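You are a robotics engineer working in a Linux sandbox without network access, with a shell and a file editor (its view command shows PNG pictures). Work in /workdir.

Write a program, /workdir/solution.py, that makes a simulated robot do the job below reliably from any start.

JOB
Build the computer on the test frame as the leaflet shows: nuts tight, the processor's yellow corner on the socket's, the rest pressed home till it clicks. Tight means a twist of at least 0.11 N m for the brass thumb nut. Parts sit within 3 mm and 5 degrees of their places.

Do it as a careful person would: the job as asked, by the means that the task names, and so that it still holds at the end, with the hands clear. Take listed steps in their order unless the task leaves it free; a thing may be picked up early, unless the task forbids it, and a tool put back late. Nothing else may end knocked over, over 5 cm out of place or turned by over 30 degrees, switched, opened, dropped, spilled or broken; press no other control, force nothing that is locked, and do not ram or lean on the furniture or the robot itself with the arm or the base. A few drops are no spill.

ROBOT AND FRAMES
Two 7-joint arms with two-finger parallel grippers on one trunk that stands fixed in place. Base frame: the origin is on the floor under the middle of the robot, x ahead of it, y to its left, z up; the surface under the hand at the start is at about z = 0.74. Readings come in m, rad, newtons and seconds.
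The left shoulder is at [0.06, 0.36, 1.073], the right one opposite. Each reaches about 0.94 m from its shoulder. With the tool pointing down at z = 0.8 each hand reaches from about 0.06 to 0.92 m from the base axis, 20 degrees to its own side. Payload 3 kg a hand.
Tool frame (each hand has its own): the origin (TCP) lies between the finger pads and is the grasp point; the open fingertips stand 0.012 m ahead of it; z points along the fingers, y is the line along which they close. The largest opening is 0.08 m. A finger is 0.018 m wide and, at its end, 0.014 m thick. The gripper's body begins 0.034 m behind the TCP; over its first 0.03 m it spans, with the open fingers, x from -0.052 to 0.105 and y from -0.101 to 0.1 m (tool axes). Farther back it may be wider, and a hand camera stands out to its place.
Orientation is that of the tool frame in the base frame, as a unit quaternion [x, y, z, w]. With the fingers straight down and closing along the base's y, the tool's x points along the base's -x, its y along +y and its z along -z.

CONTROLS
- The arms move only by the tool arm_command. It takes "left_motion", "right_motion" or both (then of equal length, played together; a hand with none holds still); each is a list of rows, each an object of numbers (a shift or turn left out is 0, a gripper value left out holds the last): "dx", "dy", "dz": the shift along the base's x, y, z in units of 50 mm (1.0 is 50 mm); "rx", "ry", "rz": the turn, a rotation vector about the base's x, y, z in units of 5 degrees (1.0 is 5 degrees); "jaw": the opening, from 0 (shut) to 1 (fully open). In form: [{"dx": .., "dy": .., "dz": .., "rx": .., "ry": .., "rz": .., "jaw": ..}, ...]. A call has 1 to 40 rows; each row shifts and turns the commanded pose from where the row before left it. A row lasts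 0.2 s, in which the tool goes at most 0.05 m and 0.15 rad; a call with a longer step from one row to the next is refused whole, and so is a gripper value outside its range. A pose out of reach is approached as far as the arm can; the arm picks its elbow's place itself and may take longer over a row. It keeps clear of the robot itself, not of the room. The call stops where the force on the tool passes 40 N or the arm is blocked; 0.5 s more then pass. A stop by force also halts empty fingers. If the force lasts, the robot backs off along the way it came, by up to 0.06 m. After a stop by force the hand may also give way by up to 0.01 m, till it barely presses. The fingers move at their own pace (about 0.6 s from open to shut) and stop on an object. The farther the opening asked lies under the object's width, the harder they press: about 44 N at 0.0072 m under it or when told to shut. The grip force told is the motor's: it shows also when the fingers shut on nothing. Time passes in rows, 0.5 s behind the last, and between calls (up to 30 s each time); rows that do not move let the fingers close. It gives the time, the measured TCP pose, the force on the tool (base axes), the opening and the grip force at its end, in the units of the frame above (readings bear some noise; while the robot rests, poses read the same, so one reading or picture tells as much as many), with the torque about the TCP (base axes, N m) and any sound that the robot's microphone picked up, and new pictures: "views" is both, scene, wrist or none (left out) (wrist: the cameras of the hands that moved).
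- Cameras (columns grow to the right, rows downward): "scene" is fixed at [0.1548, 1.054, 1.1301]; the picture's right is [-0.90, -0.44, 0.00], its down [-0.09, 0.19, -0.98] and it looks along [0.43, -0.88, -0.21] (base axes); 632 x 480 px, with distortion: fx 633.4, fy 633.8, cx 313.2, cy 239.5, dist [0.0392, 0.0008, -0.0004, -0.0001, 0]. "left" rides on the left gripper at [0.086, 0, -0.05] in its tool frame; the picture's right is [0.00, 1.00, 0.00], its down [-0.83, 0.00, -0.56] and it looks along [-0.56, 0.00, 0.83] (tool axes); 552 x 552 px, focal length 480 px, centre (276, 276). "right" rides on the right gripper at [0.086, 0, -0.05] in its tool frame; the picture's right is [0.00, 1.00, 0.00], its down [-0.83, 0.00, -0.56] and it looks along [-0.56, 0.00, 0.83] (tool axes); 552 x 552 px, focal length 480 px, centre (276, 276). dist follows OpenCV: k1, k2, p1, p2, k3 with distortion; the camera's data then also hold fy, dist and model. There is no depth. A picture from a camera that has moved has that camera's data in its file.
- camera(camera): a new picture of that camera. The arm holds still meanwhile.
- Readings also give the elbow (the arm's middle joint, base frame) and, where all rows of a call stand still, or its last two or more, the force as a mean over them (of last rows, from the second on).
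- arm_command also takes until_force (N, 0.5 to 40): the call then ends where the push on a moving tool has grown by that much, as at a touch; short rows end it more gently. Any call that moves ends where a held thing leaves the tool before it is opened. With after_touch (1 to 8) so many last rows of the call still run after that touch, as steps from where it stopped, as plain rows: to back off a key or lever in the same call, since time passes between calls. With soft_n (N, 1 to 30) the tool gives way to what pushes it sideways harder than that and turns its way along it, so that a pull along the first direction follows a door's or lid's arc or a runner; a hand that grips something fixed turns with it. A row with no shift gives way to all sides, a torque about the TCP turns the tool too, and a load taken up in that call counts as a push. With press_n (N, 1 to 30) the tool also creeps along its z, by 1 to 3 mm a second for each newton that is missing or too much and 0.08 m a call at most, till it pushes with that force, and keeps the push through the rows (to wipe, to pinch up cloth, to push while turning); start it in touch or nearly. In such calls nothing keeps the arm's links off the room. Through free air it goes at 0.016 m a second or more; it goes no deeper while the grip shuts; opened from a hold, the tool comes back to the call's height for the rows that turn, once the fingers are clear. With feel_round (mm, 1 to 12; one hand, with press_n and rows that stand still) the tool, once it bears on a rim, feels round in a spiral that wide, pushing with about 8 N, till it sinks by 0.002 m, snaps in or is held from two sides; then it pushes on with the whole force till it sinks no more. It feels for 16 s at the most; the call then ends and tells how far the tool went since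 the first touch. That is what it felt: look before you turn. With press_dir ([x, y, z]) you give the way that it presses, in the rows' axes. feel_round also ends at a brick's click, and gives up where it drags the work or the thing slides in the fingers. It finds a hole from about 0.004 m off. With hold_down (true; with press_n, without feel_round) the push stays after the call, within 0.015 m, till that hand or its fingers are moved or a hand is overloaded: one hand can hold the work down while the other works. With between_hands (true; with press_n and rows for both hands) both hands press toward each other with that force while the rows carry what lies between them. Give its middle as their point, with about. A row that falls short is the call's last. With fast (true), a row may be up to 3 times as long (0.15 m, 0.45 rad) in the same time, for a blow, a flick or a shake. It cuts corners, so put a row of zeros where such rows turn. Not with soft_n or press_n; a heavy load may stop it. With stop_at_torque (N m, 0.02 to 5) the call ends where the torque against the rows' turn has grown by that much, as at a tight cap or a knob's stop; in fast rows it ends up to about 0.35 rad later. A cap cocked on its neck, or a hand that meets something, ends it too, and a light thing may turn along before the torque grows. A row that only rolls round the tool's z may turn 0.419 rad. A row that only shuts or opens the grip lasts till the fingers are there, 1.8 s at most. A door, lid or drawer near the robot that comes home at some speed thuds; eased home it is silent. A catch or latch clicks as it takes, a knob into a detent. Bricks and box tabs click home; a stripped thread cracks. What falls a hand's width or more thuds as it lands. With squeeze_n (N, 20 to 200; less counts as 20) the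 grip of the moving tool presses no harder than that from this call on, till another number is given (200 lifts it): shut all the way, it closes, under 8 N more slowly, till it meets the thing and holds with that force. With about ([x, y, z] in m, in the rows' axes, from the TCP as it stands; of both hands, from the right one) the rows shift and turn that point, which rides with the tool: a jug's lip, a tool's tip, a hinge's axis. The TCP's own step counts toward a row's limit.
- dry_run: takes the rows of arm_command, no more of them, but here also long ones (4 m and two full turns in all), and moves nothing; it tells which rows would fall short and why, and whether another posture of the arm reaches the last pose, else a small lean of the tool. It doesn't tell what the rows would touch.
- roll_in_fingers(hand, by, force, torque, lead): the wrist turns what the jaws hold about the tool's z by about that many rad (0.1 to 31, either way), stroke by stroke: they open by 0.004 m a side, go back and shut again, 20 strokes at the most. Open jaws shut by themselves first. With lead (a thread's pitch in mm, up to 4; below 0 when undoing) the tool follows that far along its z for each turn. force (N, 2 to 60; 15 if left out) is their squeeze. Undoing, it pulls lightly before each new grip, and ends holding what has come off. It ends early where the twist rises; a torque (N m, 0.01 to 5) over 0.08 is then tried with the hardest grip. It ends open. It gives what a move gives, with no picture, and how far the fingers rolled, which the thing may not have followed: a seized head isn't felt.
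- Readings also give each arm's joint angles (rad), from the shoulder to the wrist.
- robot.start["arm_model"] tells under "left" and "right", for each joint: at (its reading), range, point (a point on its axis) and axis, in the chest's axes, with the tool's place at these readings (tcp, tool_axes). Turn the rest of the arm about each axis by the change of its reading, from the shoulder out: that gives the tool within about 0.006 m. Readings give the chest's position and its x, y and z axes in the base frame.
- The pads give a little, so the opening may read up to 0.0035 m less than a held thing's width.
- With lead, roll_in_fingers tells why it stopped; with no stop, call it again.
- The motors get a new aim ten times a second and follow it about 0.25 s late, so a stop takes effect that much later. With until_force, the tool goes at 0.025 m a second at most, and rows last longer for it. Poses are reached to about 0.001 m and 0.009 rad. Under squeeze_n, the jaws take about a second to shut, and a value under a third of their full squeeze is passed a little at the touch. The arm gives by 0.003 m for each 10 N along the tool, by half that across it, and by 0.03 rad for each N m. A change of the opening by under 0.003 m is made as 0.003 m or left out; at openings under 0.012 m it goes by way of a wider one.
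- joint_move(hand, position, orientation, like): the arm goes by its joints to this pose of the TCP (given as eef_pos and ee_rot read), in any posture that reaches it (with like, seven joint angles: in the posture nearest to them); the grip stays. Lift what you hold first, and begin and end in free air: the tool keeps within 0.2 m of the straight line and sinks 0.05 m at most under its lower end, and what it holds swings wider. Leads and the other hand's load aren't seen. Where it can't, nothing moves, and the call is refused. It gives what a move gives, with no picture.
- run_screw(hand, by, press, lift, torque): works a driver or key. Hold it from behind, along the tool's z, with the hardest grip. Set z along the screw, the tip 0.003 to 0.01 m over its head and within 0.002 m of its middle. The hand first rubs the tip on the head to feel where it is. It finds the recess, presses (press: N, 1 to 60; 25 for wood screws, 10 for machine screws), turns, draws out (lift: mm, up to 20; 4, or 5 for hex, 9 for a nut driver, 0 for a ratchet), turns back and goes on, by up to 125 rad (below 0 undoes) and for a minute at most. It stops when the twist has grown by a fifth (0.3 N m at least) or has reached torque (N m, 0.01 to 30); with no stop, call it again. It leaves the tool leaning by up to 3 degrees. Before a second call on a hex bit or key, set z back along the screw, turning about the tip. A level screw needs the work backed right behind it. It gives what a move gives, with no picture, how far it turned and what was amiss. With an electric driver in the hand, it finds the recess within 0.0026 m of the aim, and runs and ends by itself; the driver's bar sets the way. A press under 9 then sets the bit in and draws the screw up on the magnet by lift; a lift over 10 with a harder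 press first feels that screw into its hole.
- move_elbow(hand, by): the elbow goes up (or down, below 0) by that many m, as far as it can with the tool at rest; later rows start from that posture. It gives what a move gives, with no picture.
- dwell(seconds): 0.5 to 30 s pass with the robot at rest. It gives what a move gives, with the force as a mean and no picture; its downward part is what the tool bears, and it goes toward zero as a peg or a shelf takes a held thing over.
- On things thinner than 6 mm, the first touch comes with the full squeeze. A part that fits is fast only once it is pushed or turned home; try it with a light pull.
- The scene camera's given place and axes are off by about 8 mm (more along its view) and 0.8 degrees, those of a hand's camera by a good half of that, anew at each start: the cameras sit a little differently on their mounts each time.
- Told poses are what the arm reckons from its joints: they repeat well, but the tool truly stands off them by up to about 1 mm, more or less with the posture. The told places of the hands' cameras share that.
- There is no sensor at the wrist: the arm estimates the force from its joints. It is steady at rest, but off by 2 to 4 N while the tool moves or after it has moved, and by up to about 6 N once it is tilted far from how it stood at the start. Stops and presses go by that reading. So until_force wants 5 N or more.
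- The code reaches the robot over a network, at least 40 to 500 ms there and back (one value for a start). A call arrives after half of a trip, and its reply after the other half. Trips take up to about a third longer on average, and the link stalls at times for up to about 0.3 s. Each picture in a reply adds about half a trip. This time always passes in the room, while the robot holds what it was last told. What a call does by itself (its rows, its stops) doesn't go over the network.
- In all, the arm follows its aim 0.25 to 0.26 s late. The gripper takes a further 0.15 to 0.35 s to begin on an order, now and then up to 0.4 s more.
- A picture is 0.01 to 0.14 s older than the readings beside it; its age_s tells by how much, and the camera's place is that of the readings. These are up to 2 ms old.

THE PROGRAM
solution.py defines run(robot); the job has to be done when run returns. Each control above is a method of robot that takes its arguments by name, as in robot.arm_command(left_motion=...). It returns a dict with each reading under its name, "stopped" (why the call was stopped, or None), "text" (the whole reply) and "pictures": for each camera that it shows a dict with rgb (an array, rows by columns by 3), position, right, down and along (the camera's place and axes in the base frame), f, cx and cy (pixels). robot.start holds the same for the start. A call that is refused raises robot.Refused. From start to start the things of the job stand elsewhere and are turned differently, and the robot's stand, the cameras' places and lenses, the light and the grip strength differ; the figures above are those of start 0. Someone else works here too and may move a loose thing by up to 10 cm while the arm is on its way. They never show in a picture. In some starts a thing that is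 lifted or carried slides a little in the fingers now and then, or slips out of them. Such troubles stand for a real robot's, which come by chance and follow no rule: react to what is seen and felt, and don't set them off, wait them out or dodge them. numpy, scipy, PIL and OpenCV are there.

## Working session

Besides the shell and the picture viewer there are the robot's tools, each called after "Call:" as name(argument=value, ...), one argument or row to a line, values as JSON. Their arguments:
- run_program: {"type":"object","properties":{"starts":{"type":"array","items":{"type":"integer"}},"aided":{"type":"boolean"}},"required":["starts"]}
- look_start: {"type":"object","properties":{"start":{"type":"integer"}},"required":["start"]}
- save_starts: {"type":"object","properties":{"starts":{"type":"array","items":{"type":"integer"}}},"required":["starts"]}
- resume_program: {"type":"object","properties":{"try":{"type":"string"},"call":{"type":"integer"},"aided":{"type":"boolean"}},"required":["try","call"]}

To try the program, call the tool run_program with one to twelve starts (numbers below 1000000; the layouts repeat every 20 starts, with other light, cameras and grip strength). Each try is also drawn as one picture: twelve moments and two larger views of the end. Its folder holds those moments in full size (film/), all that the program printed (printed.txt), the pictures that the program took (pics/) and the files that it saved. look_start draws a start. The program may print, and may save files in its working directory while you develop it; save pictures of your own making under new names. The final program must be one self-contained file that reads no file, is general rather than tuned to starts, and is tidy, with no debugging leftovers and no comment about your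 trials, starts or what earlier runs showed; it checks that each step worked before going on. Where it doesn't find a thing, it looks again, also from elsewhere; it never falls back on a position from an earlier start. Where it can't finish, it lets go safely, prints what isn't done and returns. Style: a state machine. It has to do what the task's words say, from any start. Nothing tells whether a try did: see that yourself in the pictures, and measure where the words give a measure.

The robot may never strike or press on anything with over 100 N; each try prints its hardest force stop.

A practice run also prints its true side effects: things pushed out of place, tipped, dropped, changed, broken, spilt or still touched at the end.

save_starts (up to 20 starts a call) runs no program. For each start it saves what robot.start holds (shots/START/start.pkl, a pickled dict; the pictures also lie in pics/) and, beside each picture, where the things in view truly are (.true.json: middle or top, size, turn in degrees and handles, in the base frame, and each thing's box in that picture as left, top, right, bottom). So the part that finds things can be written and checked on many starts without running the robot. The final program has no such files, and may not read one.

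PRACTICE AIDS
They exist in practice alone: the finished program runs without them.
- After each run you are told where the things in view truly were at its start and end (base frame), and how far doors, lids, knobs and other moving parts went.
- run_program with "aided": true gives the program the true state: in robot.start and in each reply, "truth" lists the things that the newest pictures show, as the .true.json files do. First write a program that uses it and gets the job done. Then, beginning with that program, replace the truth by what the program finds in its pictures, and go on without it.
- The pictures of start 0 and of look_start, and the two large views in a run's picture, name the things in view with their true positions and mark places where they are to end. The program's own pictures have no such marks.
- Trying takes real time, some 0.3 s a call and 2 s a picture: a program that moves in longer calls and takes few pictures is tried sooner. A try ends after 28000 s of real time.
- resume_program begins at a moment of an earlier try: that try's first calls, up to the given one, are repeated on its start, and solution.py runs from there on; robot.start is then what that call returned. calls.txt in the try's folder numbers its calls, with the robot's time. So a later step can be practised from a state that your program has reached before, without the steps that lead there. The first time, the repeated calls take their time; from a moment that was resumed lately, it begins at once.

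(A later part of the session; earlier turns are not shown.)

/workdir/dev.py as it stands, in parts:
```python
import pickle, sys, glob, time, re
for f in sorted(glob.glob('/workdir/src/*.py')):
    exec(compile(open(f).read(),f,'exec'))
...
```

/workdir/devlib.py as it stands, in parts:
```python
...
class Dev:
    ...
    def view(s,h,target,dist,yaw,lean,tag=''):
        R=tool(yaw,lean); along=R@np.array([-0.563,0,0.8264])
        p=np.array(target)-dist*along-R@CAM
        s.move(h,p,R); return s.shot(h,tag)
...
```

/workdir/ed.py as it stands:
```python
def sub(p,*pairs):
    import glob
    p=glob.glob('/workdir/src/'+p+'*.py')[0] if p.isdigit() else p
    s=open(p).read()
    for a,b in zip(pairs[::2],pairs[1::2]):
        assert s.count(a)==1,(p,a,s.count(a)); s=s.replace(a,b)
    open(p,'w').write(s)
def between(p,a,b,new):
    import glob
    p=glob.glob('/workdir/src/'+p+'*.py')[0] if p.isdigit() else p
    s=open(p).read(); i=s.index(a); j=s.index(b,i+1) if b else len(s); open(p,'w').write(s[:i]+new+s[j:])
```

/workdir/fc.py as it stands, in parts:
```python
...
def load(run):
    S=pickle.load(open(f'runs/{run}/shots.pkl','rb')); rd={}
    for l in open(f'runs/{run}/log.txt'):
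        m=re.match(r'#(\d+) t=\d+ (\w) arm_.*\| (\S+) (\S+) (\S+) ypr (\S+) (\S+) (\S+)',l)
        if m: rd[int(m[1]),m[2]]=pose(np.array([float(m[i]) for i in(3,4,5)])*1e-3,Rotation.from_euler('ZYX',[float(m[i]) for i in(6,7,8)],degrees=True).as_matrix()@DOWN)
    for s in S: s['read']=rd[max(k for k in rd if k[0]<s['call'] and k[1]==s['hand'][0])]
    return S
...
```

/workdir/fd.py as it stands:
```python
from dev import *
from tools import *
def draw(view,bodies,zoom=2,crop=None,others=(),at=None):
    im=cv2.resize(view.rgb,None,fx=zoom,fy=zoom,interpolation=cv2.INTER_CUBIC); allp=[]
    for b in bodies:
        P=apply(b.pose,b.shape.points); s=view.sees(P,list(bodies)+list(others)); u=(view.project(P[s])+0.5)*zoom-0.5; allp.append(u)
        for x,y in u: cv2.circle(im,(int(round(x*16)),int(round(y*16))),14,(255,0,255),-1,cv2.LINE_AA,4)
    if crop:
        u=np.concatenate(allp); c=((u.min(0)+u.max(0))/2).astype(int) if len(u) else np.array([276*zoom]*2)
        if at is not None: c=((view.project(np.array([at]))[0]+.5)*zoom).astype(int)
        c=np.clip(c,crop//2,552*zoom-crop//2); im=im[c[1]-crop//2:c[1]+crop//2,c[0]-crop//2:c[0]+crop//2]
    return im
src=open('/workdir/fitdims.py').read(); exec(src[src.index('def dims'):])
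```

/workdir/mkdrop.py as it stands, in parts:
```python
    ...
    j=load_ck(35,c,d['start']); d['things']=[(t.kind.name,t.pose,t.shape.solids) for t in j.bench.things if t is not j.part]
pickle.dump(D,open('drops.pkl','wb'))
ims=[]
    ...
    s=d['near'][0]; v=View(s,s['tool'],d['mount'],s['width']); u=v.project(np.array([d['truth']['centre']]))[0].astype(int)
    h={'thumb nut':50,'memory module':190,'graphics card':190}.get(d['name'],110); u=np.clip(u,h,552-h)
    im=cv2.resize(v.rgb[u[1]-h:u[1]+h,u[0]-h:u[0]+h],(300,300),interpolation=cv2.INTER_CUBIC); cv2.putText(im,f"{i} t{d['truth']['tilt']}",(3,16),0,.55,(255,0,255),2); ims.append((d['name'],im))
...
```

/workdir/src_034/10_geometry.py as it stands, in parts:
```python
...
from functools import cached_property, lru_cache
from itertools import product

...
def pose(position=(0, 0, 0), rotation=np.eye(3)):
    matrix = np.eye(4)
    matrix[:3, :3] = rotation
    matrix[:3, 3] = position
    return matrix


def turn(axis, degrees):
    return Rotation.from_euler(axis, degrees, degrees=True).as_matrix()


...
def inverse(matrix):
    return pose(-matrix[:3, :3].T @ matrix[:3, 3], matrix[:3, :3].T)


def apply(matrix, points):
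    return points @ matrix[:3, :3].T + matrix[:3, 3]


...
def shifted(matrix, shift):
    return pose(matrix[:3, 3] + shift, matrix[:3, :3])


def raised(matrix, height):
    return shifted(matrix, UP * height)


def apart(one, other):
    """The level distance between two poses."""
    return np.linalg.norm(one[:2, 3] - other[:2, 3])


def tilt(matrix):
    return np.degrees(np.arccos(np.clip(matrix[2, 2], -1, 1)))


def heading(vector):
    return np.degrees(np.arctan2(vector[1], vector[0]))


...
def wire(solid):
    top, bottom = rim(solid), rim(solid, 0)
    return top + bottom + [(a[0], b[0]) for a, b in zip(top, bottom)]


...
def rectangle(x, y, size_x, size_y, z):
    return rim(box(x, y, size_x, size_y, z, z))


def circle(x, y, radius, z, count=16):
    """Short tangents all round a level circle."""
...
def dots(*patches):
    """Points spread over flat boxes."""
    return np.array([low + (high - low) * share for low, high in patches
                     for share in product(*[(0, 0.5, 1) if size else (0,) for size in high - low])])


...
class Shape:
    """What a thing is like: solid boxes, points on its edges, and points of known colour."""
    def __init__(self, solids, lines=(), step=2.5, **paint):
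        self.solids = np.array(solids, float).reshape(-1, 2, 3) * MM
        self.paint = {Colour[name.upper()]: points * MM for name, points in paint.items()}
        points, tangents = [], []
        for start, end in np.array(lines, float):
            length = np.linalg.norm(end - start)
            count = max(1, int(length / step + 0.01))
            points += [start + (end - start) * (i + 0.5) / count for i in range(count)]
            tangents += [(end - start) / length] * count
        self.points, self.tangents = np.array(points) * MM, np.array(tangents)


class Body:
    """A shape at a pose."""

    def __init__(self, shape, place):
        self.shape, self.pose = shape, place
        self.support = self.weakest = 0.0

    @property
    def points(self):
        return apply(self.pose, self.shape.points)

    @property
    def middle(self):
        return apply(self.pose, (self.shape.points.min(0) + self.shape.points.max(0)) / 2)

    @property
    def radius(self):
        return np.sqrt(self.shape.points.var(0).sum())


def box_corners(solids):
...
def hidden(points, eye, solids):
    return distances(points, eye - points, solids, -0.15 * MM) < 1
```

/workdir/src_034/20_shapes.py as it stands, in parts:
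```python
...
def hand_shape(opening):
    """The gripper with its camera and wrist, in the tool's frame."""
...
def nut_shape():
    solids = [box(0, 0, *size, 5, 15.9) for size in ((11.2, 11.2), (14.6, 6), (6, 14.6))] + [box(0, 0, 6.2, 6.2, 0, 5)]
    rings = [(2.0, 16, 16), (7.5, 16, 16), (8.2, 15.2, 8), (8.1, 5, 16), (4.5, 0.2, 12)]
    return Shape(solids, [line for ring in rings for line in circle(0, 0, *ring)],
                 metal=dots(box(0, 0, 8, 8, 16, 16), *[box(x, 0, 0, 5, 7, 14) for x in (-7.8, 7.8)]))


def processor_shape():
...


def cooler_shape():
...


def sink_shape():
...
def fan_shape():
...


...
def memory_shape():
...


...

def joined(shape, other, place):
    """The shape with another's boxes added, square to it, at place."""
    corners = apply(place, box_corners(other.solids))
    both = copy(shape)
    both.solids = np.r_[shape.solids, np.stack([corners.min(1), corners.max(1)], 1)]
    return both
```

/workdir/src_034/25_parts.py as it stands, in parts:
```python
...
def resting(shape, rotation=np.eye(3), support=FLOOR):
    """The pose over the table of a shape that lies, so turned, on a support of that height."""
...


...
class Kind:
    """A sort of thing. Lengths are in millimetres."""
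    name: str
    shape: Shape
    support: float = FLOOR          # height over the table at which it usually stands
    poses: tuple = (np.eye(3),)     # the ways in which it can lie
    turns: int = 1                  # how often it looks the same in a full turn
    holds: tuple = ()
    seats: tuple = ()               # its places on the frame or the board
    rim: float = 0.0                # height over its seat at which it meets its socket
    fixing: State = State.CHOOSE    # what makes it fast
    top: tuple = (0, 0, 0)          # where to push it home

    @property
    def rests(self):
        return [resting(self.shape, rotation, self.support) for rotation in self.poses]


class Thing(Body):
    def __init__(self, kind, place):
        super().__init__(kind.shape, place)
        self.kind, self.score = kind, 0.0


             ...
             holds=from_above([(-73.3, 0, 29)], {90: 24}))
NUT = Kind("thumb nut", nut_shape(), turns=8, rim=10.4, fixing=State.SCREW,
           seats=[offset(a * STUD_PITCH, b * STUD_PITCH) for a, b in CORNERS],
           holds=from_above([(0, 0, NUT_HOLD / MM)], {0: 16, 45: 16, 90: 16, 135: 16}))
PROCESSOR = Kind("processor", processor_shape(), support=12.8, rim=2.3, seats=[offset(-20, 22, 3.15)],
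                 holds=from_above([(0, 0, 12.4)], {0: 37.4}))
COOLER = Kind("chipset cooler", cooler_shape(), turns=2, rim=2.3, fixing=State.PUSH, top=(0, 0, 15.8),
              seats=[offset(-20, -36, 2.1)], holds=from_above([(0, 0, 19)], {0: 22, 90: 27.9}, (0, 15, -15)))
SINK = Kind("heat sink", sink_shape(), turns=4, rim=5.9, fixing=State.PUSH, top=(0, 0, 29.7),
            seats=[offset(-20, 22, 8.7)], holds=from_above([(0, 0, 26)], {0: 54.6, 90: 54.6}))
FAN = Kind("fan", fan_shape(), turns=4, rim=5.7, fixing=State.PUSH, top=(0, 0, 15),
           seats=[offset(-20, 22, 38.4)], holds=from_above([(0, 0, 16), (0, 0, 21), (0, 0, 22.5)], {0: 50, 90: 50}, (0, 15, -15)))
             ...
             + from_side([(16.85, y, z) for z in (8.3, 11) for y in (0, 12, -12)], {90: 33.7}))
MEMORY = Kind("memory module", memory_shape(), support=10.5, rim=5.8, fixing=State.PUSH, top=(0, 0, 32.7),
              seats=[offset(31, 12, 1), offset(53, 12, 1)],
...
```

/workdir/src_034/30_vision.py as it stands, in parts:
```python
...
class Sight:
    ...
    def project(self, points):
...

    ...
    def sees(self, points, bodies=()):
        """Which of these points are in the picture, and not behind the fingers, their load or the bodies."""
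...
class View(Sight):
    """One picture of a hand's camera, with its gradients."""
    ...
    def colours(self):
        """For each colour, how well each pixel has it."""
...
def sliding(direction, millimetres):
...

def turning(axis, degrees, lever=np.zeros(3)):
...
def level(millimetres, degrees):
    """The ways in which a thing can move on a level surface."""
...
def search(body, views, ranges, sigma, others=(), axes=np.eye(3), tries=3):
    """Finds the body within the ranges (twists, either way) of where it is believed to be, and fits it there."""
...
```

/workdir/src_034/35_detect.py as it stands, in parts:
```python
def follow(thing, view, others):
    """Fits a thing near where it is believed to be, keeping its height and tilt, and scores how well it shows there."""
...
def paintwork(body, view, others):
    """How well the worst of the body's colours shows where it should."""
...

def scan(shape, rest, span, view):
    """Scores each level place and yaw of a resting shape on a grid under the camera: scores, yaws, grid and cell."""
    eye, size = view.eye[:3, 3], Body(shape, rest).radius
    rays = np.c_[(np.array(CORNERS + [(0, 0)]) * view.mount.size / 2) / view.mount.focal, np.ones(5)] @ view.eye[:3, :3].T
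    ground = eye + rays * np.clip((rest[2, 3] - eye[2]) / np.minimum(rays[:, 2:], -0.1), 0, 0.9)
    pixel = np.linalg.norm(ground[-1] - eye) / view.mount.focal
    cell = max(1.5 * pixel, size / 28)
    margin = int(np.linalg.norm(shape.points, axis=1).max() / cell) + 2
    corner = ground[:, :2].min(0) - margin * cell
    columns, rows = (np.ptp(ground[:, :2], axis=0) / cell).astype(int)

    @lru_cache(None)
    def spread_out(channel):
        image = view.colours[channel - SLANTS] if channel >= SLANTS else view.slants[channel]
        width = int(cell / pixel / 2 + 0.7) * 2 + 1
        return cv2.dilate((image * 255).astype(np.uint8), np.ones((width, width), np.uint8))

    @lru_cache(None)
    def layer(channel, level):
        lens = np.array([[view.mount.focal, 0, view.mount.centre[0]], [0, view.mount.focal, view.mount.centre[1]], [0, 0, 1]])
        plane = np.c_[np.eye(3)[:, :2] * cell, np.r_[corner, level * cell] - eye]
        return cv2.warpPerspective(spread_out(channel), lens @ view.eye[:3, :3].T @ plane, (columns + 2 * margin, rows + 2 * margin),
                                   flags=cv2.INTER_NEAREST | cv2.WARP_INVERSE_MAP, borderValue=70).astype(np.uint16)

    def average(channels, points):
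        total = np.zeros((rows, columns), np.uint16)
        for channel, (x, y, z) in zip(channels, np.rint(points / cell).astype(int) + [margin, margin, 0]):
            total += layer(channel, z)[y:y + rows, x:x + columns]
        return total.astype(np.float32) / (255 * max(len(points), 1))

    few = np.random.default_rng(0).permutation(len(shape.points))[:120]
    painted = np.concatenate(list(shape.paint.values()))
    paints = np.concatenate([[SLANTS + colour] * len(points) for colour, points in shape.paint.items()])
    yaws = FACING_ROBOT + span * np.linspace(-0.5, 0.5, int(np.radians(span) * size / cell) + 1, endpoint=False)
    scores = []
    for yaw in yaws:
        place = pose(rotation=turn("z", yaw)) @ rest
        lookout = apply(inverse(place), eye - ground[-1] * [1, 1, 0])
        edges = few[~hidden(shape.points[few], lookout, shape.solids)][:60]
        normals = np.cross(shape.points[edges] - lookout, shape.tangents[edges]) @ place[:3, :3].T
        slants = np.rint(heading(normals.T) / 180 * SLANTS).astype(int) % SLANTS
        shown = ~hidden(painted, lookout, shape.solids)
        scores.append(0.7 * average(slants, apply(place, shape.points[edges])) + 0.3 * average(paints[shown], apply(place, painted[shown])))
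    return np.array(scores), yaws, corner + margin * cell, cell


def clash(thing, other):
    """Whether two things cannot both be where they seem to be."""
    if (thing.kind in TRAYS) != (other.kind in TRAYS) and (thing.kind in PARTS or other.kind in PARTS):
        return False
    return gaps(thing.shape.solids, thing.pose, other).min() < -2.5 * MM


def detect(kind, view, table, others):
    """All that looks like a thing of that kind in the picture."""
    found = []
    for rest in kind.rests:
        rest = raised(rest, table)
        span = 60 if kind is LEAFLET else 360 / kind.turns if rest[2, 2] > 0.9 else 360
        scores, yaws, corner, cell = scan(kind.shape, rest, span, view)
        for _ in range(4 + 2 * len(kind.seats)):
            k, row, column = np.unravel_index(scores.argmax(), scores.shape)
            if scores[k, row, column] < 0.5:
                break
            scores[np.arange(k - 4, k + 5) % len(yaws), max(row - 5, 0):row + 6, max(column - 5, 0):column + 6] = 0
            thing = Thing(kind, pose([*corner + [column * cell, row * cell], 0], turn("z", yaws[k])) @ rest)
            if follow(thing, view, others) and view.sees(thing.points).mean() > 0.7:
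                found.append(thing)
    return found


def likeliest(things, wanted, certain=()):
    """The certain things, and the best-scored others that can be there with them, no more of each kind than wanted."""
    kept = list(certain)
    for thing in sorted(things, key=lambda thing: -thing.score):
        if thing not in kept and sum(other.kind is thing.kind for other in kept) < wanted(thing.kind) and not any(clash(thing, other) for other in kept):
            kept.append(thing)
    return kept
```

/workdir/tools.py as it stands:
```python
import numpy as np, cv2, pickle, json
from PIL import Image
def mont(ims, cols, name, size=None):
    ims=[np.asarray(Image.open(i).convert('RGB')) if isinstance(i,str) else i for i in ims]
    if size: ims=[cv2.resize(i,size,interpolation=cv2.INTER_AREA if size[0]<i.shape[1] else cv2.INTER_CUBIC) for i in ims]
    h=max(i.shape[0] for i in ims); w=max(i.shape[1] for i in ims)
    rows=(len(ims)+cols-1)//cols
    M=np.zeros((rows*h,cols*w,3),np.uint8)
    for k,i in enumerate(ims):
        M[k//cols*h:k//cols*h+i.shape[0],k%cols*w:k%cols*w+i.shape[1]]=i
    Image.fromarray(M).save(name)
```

View /workdir/v.png

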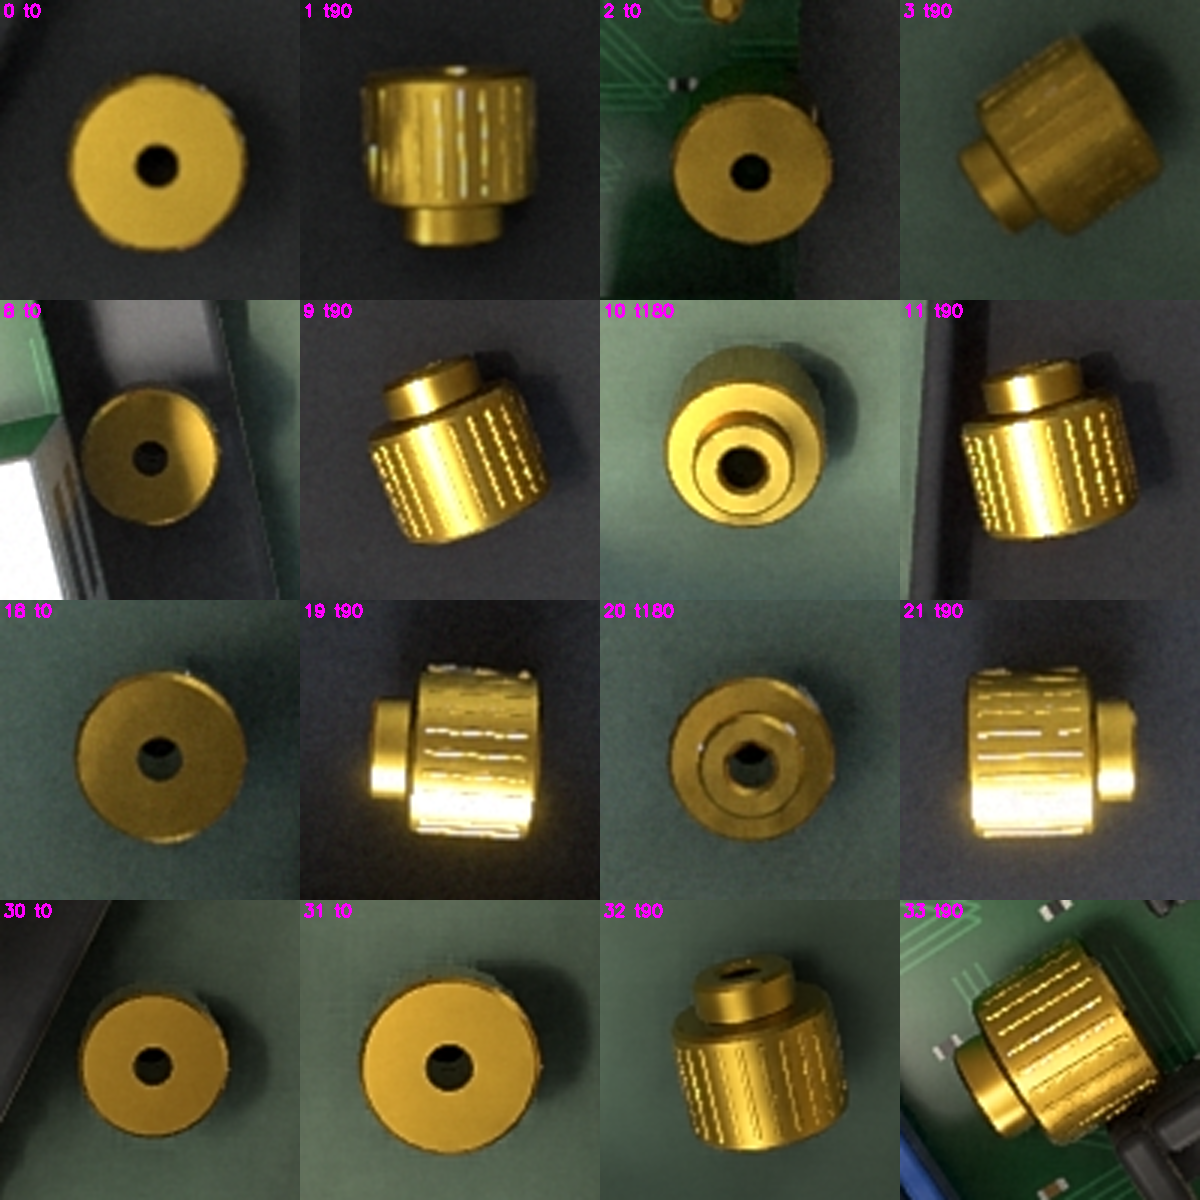

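View /workdir/m.png

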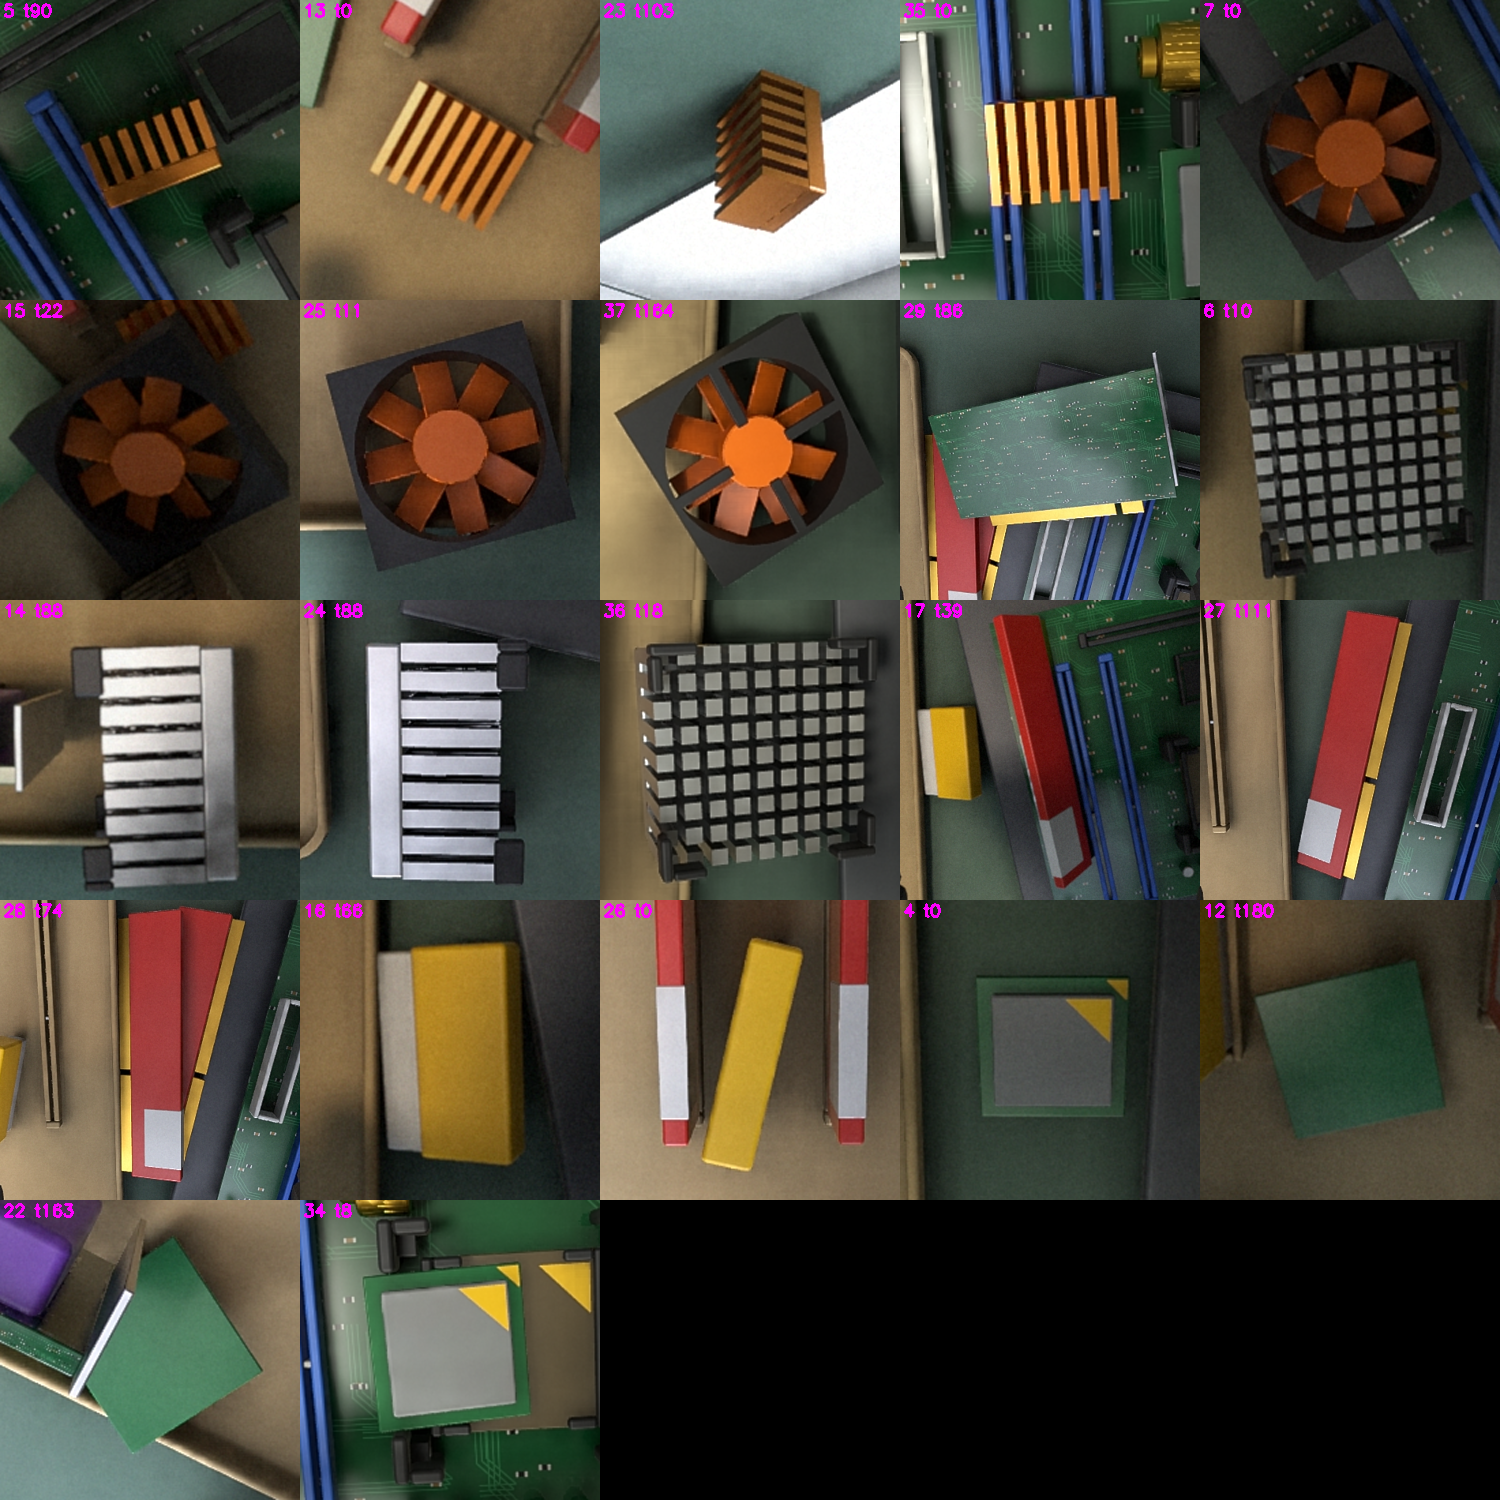

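```bash
cd /workdir && cat > e.py <<'E'
from ed import *
sub('20','''def joined(shape, other, place):''','''def all_round(shape, solids=(), lines=(), **paint):
    """The shape with what shows of it only when it has toppled."""
    more, both = Shape(solids, lines, 2, **paint), copy(shape)
    both.solids, both.points, both.tangents = (np.r_[getattr(shape, name), getattr(more, name)] for name in ("solids", "points", "tangents"))
    both.paint = {colour: np.concatenate([s.paint[colour] for s in (shape, more) if colour in s.paint]) for colour in {*shape.paint, *more.paint}}
    return both


def toppled_nut():
    sides = [((0, side * radius, low), (0, side * radius, high)) for side in (-1, 1) for radius, low, high in ((8.1, 5, 15.2), (4.5, 0, 5))]
    rings = circle(0, 0, 2.3, 0) + circle(0, 0, 4.5, 0) + circle(0, 0, 8.1, 5, 14) + circle(0, 0, 7.9, 15.7, 14)
    return all_round(nut_shape(), lines=2 * sides + rings, metal=dots(box(0, 0, 9, 9, 4.9, 4.9), *[box(x, 0, 0, 2, 1, 4) for x in (-4.4, 4.4)]))


def toppled_processor():
    return all_round(processor_shape(), lines=rectangle(0, 0, 37.4, 37.4, 0), green=dots(box(0, 0, 32, 32, 0, 0), box(0, 0, 14, 14, 0, 0)))


def toppled_cooler():
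    fins = [line for k in range(-3, 3) for line in wire(box(4.32 * k + 2.16, 0, 2.1, 22, 4.5, 15.8))[8:]]
    return all_round(cooler_shape(), lines=fins, metal=dots(box(0, 0, 27.9, 22, 2, 2), box(0, 0, 27.9, 14, 12, 12), box(0, 0, 20, 14, 0, 0)))


def toppled_sink():
    pins = [line for k in (-2.5, -0.5, 0.5, 2.5) for size in ((k * 12.5 + 2, 53.5), (53.5, k * 12.5 + 2)) for line in wire(box(0, 0, *size, 8, 29.7))[8:]]
    return all_round(sink_shape(), lines=pins + rectangle(0, 0, 52, 52, 7.7), grey=dots(box(0, 0, 52, 52, 4, 4), box(0, 0, 40, 40, 0, 0)))


def toppled_fan():
    struts = [line for a, b in ((1, 0), (0, 1), (-1, 0), (0, -1)) for line in rectangle(16 * a, 16 * b, 3 + 11 * abs(a), 3 + 11 * abs(b), 0)]
    return all_round(fan_shape(), lines=struts + circle(0, 0, 23.3, 0, 40) + circle(0, 0, 9, 0, 20),
                     orange=dots(box(0, 0, 9, 9, 0, 0)), grey=dots(box(0, 0, 50, 50, 7, 7)))


def toppled_memory():
    contacts = box(0, 0, 1.6, 130, 0, 6)
    return all_round(memory_shape(), [contacts], wire(contacts)[4:] + rectangle(0, 0, 5.6, 132.2, 6), yellow=dots(box(0, -35, 1.6, 40, 2, 2)))


def joined(shape, other, place):''',
'''np.array(points) * MM, np.array(tangents)''','''np.reshape(points, (-1, 3)) * MM, np.reshape(tangents, (-1, 3))''')
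sub('25','''    shape: Shape
''','''    shape: Shape
    toppled: Shape = None           # its shape when it does not stand, if more shows then
''','''    @property
    def rests(self):
        return [resting(self.shape, rotation, self.support) for rotation in self.poses]
''','''    @property
    def rests(self):
        return [resting(self.shape, rotation, self.support) for rotation in self.poses]

    @property
    def tumbles(self):
        """All the ways in which it may come to lie, some 30 degrees apart."""
        counts = {lean: 1 if self is NUT else max(round(12 * np.sin(np.radians(lean)) / 4) * 4, 1) for lean in range(0, 31 if self is BOARD else 181, 30)}
        return [turn("y", lean) @ turn("z", 360 * k / count) for lean, count in counts.items() for k in range(max(count // self.turns, 1))]

    def shape_at(self, place):
        return self.toppled if self.toppled and tilt(place) > 40 else self.shape
''','super().__init__(kind.shape, place)','super().__init__(kind.shape_at(place), place)',
'nut_shape(), turns','nut_shape(), toppled_nut(), turns','processor_shape(), support','processor_shape(), toppled_processor(), support',
'cooler_shape(), turns','cooler_shape(), toppled_cooler(), turns','sink_shape(), turns','sink_shape(), toppled_sink(), turns',
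'fan_shape(), turns','fan_shape(), toppled_fan(), turns','memory_shape(), support','memory_shape(), toppled_memory(), support')
between('35','def scan(','def clash(','''def scan(shape, rest, span, view):
    """Scores each level place and yaw of a resting shape on a grid under the camera, and yields scores and poses, best first."""
    eye, size = view.eye[:3, 3], Body(shape, rest).radius
    rays = np.c_[(np.array(CORNERS + [(0, 0)]) * view.mount.size / 2) / view.mount.focal, np.ones(5)] @ view.eye[:3, :3].T
    ground = eye + rays * np.clip((rest[2, 3] - eye[2]) / np.minimum(rays[:, 2:], -0.1), 0, 0.9)
    pixel = np.linalg.norm(ground[-1] - eye) / view.mount.focal
    cell = max(1.5 * pixel, size / 28)
    margin = int(np.linalg.norm(shape.points, axis=1).max() / cell) + 2
    corner = ground[:, :2].min(0) - margin * cell
    columns, rows = (np.ptp(ground[:, :2], axis=0) / cell).astype(int)

    @lru_cache(None)
    def spread_out(channel):
        image = view.colours[channel - SLANTS] if channel >= SLANTS else view.slants[channel]
        width = int(cell / pixel / 2 + 0.7) * 2 + 1
        return cv2.dilate((image * 255).astype(np.uint8), np.ones((width, width), np.uint8))

    @lru_cache(None)
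    def layer(channel, level):
        lens = np.array([[view.mount.focal, 0, view.mount.centre[0]], [0, view.mount.focal, view.mount.centre[1]], [0, 0, 1]])
        plane = np.c_[np.eye(3)[:, :2] * cell, np.r_[corner, level * cell] - eye]
        return cv2.warpPerspective(spread_out(channel), lens @ view.eye[:3, :3].T @ plane, (columns + 2 * margin, rows + 2 * margin),
                                   flags=cv2.INTER_NEAREST | cv2.WARP_INVERSE_MAP, borderValue=70).astype(np.uint16)

    def average(channels, points):
        total = np.zeros((rows, columns), np.uint16)
        for channel, (x, y, z) in zip(channels, np.rint(points / cell).astype(int) + [margin, margin, 0]):
            total += layer(channel, z)[y:y + rows, x:x + columns]
        return total.astype(np.float32) / (255 * max(len(points), 1))

    few = np.random.default_rng(0).permutation(len(shape.points))[:120]
    painted = np.concatenate(list(shape.paint.values()))
    paints = np.concatenate([[SLANTS + colour] * len(points) for colour, points in shape.paint.items()])
    yaws = FACING_ROBOT + span * np.linspace(-0.5, 0.5, int(np.radians(span) * size / cell) + 1, endpoint=False)
    places = [pose(rotation=turn("z", yaw)) @ rest for yaw in yaws]
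    scores = np.zeros((len(places), rows, columns), np.float32)
    for k, place in enumerate(places):
        lookout = apply(inverse(place), eye - ground[-1] * [1, 1, 0])
        edges = few[~hidden(shape.points[few], lookout, shape.solids)][:60]
        normals = np.cross(shape.points[edges] - lookout, shape.tangents[edges]) @ place[:3, :3].T
        slants = np.rint(heading(normals.T) / 180 * SLANTS).astype(int) % SLANTS
        shown = ~hidden(painted, lookout, shape.solids)
        scores[k] = 0.7 * average(slants, apply(place, shape.points[edges])) + 0.3 * average(paints[shown], apply(place, painted[shown]))
    while scores.max() > 0.5:
        k, row, column = np.unravel_index(scores.argmax(), scores.shape)
        yield scores[k, row, column], shifted(places[k], [*corner + (margin + np.array([column, row])) * cell, 0])
        scores[np.arange(k - 4, k + 5) % len(places), max(row - 5, 0):row + 6, max(column - 5, 0):column + 6] = 0


''')
between('35','def detect(','def likeliest(','''def detect(kind, view, table, others):
    """All that looks like a thing of that kind in the picture."""
    found = []
    for rest in kind.rests:
        span = 60 if kind is LEAFLET else 360 / kind.turns if rest[2, 2] > 0.9 else 360
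        for _, place in islice(scan(kind.shape, raised(rest, table), span, view), 4 + 2 * len(kind.seats)):
            thing = Thing(kind, place)
            if follow(thing, view, others) and view.sees(thing.points).mean() > 0.7:
                found.append(thing)
    return found


def track_down(kind, views, height, others):
    """The best fit, in any pose, of a part that lies about that high in pictures from several sides."""
    def refit(thing, ranges):
        search(thing, views, ranges, FREE, others, tries=2)
        painted = np.mean([paintwork(thing, view, others) for view in views])
        shown = np.mean([view.sees(thing.points, others).mean() for view in views])
        clear = not any(clash(thing, other) for other in others[1:])
        thing.score = (thing.support + thing.weakest) / 2 * painted * min(shown / 0.7, 1) * clear

    hints = []
    for rotation in kind.tumbles:
        rest = Thing(kind, pose(rotation=rotation))
        span = 360 / kind.turns if abs(rotation[2, 2]) > 0.99 else 360
        hints += islice(scan(rest.shape, shifted(rest.pose, UP * (height - rest.middle[2])), span, views[0]), 3 + 2 * len(kind.seats))
    things = [Thing(kind, place) for _, place in sorted(hints, key=lambda hint: -hint[0])[:40]]
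    for thing in things:
        refit(thing, sliding(thing.middle - views[0].eye[:3, 3], 40))
    things = sorted(things, key=lambda thing: -thing.score)[:8]
    for thing in things:
        refit(thing, [twist for axis in np.eye(3)[:2] for twist in turning(axis, 15, thing.pose[:3, 3] - thing.middle)] + level(1, 0)[:2])
    return max(things, key=lambda thing: thing.score, default=None)


''')
sub('10','import product','import islice, product')
E
python3 e.py
cat > ttd.py <<'E'
from fd import *
D=pickle.load(open('drops.pkl','rb')); K={k.name:k for k in PARTS+FURNITURE}
sel=[int(a) for a in sys.argv[2:]] or range(len(D)); which=sys.argv[1]; ims=[]
for i in sel:
    d=D[i]; kind=K[d['name']]; c=np.array(d['truth']['centre'])
    others=[Body(hand_shape(.08),pose([0,2,2]))]
    for n,p,s in d['things']:
        t=Thing(K.get(n,BOARD),p); t.shape=copy(t.shape); t.shape.solids=s; others.append(t)
    views=[View(s,s['tool'],d['mount'],s['width']) for s in d[which]]
    t0=time.time(); t=track_down(kind,views,c[2]+.003 if which=='near' else .762,others)
    if t is None: print(i,d['name'],'none'); continue
    mid=apply(t.pose,(kind.shape.solids[:,0].min(0)+kind.shape.solids[:,1].max(0))/2)
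    e=np.linalg.norm(mid-c)*1e3; dt=tilt(t.pose)-d['truth']['tilt']
    print(i,d['name'],f"tilt {d['truth']['tilt']} -> {tilt(t.pose):.0f} err {e:.1f} score {t.score:.2f} sup {t.support:.2f}/{t.weakest:.2f} {time.time()-t0:.0f}s",'' if e<4 and abs(dt)<6 else 'BAD',flush=True)
    im=cv2.resize(draw(views[0],[t],2,{'thumb nut':200,'memory module':760,'graphics card':760}.get(d['name'],440)//(1 if which=='near' else 2),others),(300,300)); cv2.putText(im,str(i),(3,16),0,.55,(255,0,255),2); ims.append(im)
mont(ims,min(5,len(ims)),f'{which}.png')
E
(OMP_NUM_THREADS=1 python3 ttd.py far > far.txt 2>&1 &) ; OMP_NUM_THREADS=1 timeout 570 python3 ttd.py near > near.txt 2>&1; paste far.txt near.txt | column -t -s$'\t' | cut -c1-200
```

```text
Traceback (most recent call last):
  File "/workdir/e.py", line 2, in <module>
    sub('20','''def joined(shape, other, place):''','''def all_round(shape, solids=(), lines=(), **paint):
    ~~~^^^^^^^^^^^^^^^^^^^^^^^^^^^^^^^^^^^^^^^^^^^^^^^^^^^^^^^^^^^^^^^^^^^^^^^^^^^^^^^^^^^^^^^^^^^^^^^^^^^
  File "/workdir/ed.py", line 6, in sub
    assert s.count(a)==1,(p,a,s.count(a)); s=s.replace(a,b)
           ^^^^^^^^^^^^^
AssertionError: ('/workdir/src/20_shapes.py', 'np.array(points) * MM, np.array(tangents)', 0)
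bash: column: command not found
```

```bash
cd /workdir && cat > ed.py <<'E'
import glob
def _file(a):
    fs=[f for f in sorted(glob.glob('/workdir/src/*.py')) for _ in range(open(f).read().count(a))]
    assert len(fs)==1,(a,fs); return fs[0]
def sub(p,*pairs):
    for a,b in zip(pairs[::2],pairs[1::2]):
        f=_file(a) if p.isdigit() else p; s=open(f).read(); assert s.count(a)==1,(f,a); open(f,'w').write(s.replace(a,b))
def between(p,a,b,new):
    p=_file(a) if p.isdigit() else p
    s=open(p).read(); i=s.index(a); j=s.index(b,i+1) if b else len(s); open(p,'w').write(s[:i]+new+s[j:])
E
grep -n "^def \|^class " src/35_detect.py src/30_vision.py | cut -c1-80 | tail -12; python3 e.py
(OMP_NUM_THREADS=1 python3 ttd.py far > far.txt 2>&1 &) ; OMP_NUM_THREADS=1 timeout 570 python3 ttd.py near > near.txt 2>&1; paste far.txt near.txt | cut -c1-200
```

```text
src/30_vision.py:46:class Sight:
src/30_vision.py:76:class View(Sight):
src/30_vision.py:130:def find_edges(view, eye, body, seen, reach):
src/30_vision.py:154:def adjust(bodies, views, spreads, others=(), axes=np.eye(3
src/30_vision.py:202:def sliding(direction, millimetres):
src/30_vision.py:206:def turning(axis, degrees, lever=np.zeros(3)):
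src/30_vision.py:210:def level(millimetres, degrees):
src/30_vision.py:215:def edge_scores(body, view, twists, others=(), limit=260):
src/30_vision.py:236:def search(body, views, ranges, sigma, others=(), axes=np.e
src/30_vision.py:258:def outshines(body, rival, view):
src/30_vision.py:269:def slid(body, view):
src/30_vision.py:282:def calibrate(body, views):
0 thumb nut tilt 0 -> 22 err 3.2 score 0.37 sup 0.38/0.36 4s BAD	0 thumb nut tilt 0 -> 1 err 0.5 score 0.35 sup 0.42/0.29 9s 
1 thumb nut tilt 90 -> 90 err 75.7 score 0.38 sup 0.39/0.37 4s BAD	1 thumb nut tilt 90 -> 87 err 75.3 score 0.27 sup 0.31/0.24 6s BAD
2 thumb nut tilt 0 -> 3 err 1.8 score 0.43 sup 0.47/0.43 5s 	2 thumb nut tilt 0 -> 1 err 1.3 score 0.46 sup 0.47/0.47 7s 
3 thumb nut tilt 90 -> 148 err 8.5 score 0.16 sup 0.24/0.23 5s BAD	3 thumb nut tilt 90 -> 90 err 1.0 score 0.37 sup 0.39/0.34 6s 
4 processor tilt 0 -> 94 err 80.9 score 0.13 sup 0.25/0.22 29s BAD	4 processor tilt 0 -> 1 err 2.2 score 0.54 sup 0.59/0.49 28s 
5 chipset cooler tilt 90 -> 110 err 3.5 score 0.41 sup 0.54/0.42 14s BAD	5 chipset cooler tilt 90 -> 1 err 4.5 score 0.27 sup 0.28/0.25 30s BAD
6 heat sink tilt 10 -> 10 err 1.3 score 0.00 sup 0.48/0.46 11s 	6 heat sink tilt 10 -> 166 err 58.8 score 0.15 sup 0.17/0.14 10s BAD
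7 fan tilt 0 -> 0 err 1.6 score 0.60 sup 0.63/0.57 19s 	7 fan tilt 0 -> 0 err 1.6 score 0.66 sup 0.67/0.65 10s 
8 thumb nut tilt 0 -> 3 err 1.1 score 0.44 sup 0.44/0.43 4s 	8 thumb nut tilt 0 -> 0 err 1.1 score 0.43 sup 0.45/0.41 5s 
9 thumb nut tilt 90 -> 85 err 1.5 score 0.39 sup 0.41/0.36 4s 	9 thumb nut tilt 90 -> 87 err 1.1 score 0.30 sup 0.33/0.27 6s 
10 thumb nut tilt 180 -> 3 err 5.4 score 0.43 sup 0.45/0.41 5s BAD	10 thumb nut tilt 180 -> 180 err 1.8 score 0.35 sup 0.37/0.33 7s 
11 thumb nut tilt 90 -> 86 err 47.4 score 0.38 sup 0.45/0.31 4s BAD	11 thumb nut tilt 90 -> 89 err 47.2 score 0.29 sup 0.32/0.26 6s BAD
12 processor tilt 180 -> 178 err 0.4 score 0.61 sup 0.62/0.60 29s 	12 processor tilt 180 -> 180 err 1.2 score 0.43 sup 0.46/0.44 26s 
13 chipset cooler tilt 0 -> 4 err 0.9 score 0.75 sup 0.77/0.73 12s 	13 chipset cooler tilt 0 -> 1 err 0.5 score 0.61 sup 0.65/0.57 27s 
14 heat sink tilt 88 -> 88 err 12.8 score 0.27 sup 0.33/0.31 11s BAD	14 heat sink tilt 88 -> 88 err 1.1 score 0.31 sup 0.36/0.31 11s 
15 fan tilt 22 -> 22 err 0.6 score 0.52 sup 0.53/0.51 11s 	15 fan tilt 22 -> 21 err 1.1 score 0.57 sup 0.61/0.53 10s 
16 power module tilt 66 -> 67 err 1.5 score 0.52 sup 0.55/0.49 19s 	16 power module tilt 66 -> 66 err 0.7 score 0.41 sup 0.46/0.36 11s 
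17 memory module tilt 39 -> 91 err 21.2 score 0.04 sup 0.33/0.23 18s BAD	17 memory module tilt 39 -> 38 err 2.7 score 0.62 sup 0.65/0.59 15s 
18 thumb nut tilt 0 -> 3 err 0.9 score 0.44 sup 0.45/0.43 4s 	18 thumb nut tilt 0 -> 1 err 0.7 score 0.36 sup 0.46/0.29 6s 
19 thumb nut tilt 90 -> 91 err 4.4 score 0.32 sup 0.35/0.30 4s BAD	19 thumb nut tilt 90 -> 89 err 0.5 score 0.28 sup 0.32/0.24 6s 
20 thumb nut tilt 180 -> 16 err 2.1 score 0.46 sup 0.50/0.45 4s BAD	20 thumb nut tilt 180 -> 180 err 0.4 score 0.35 sup 0.35/0.35 7s 
21 thumb nut tilt 90 -> 146 err 0.7 score 0.31 sup 0.32/0.30 4s BAD	21 thumb nut tilt 90 -> 91 err 5.0 score 0.25 sup 0.28/0.21 7s BAD
22 processor tilt 163 -> 162 err 0.3 score 0.54 sup 0.56/0.53 31s 	22 processor tilt 163 -> 163 err 1.3 score 0.33 sup 0.46/0.45 41s 
23 chipset cooler tilt 103 -> 107 err 5.5 score 0.35 sup 0.45/0.25 15s BAD	
24 heat sink tilt 88 -> 88 err 0.9 score 0.46 sup 0.46/0.45 12s 	
25 fan tilt 11 -> 11 err 0.8 score 0.63 sup 0.66/0.60 13s 	bash:  8483 Killed                     OMP_NUM_THREADS=1 timeout 570 python3 ttd.py near > near.txt 2>&1
```

```bash
cd /workdir && sleep 100; tail -12 far.txt; cat > t.py <<'E'
from fd import *
D=pickle.load(open('drops.pkl','rb')); ims=[]
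for i,w in ((1,'far'),(4,'far'),(17,'far'),(5,'near'),(6,'near')):
  for s in D[i][w]:
    v=View(s,s['tool'],D[i]['mount'],s['width']); im=v.rgb.copy(); u=v.project(np.array([D[i]['truth']['centre']]))[0].astype(int); cv2.circle(im,tuple(map(int,u)),30,(255,0,255),1); ims.append(im)
mont(ims,3,'v.png',(400,400))
E
python3 t.py
```

```text
26 power module tilt 0 -> 0 err 1.6 score 0.58 sup 0.64/0.62 193s 
27 memory module tilt 111 -> 113 err 2.9 score 0.46 sup 0.60/0.56 20s 
28 memory module tilt 74 -> 89 err 43.0 score 0.00 sup 0.20/0.17 19s BAD
29 graphics card tilt 86 -> 97 err 111.7 score 0.14 sup 0.26/0.15 16s BAD
30 thumb nut tilt 0 -> 3 err 1.2 score 0.51 sup 0.52/0.50 4s 
31 thumb nut tilt 0 -> 2 err 0.8 score 0.48 sup 0.50/0.46 4s 
32 thumb nut tilt 90 -> 18 err 2.8 score 0.31 sup 0.34/0.28 4s BAD
33 thumb nut tilt 90 -> 87 err 1.4 score 0.39 sup 0.41/0.38 3s 
34 processor tilt 8 -> 14 err 27.6 score 0.05 sup 0.22/0.12 26s BAD
35 chipset cooler tilt 0 -> 2 err 1.0 score 0.72 sup 0.76/0.68 11s 
36 heat sink tilt 18 -> 106 err 17.6 score 0.46 sup 0.47/0.45 10s BAD
37 fan tilt 164 -> 16 err 2.1 score 0.64 sup 0.67/0.61 11s BAD
```

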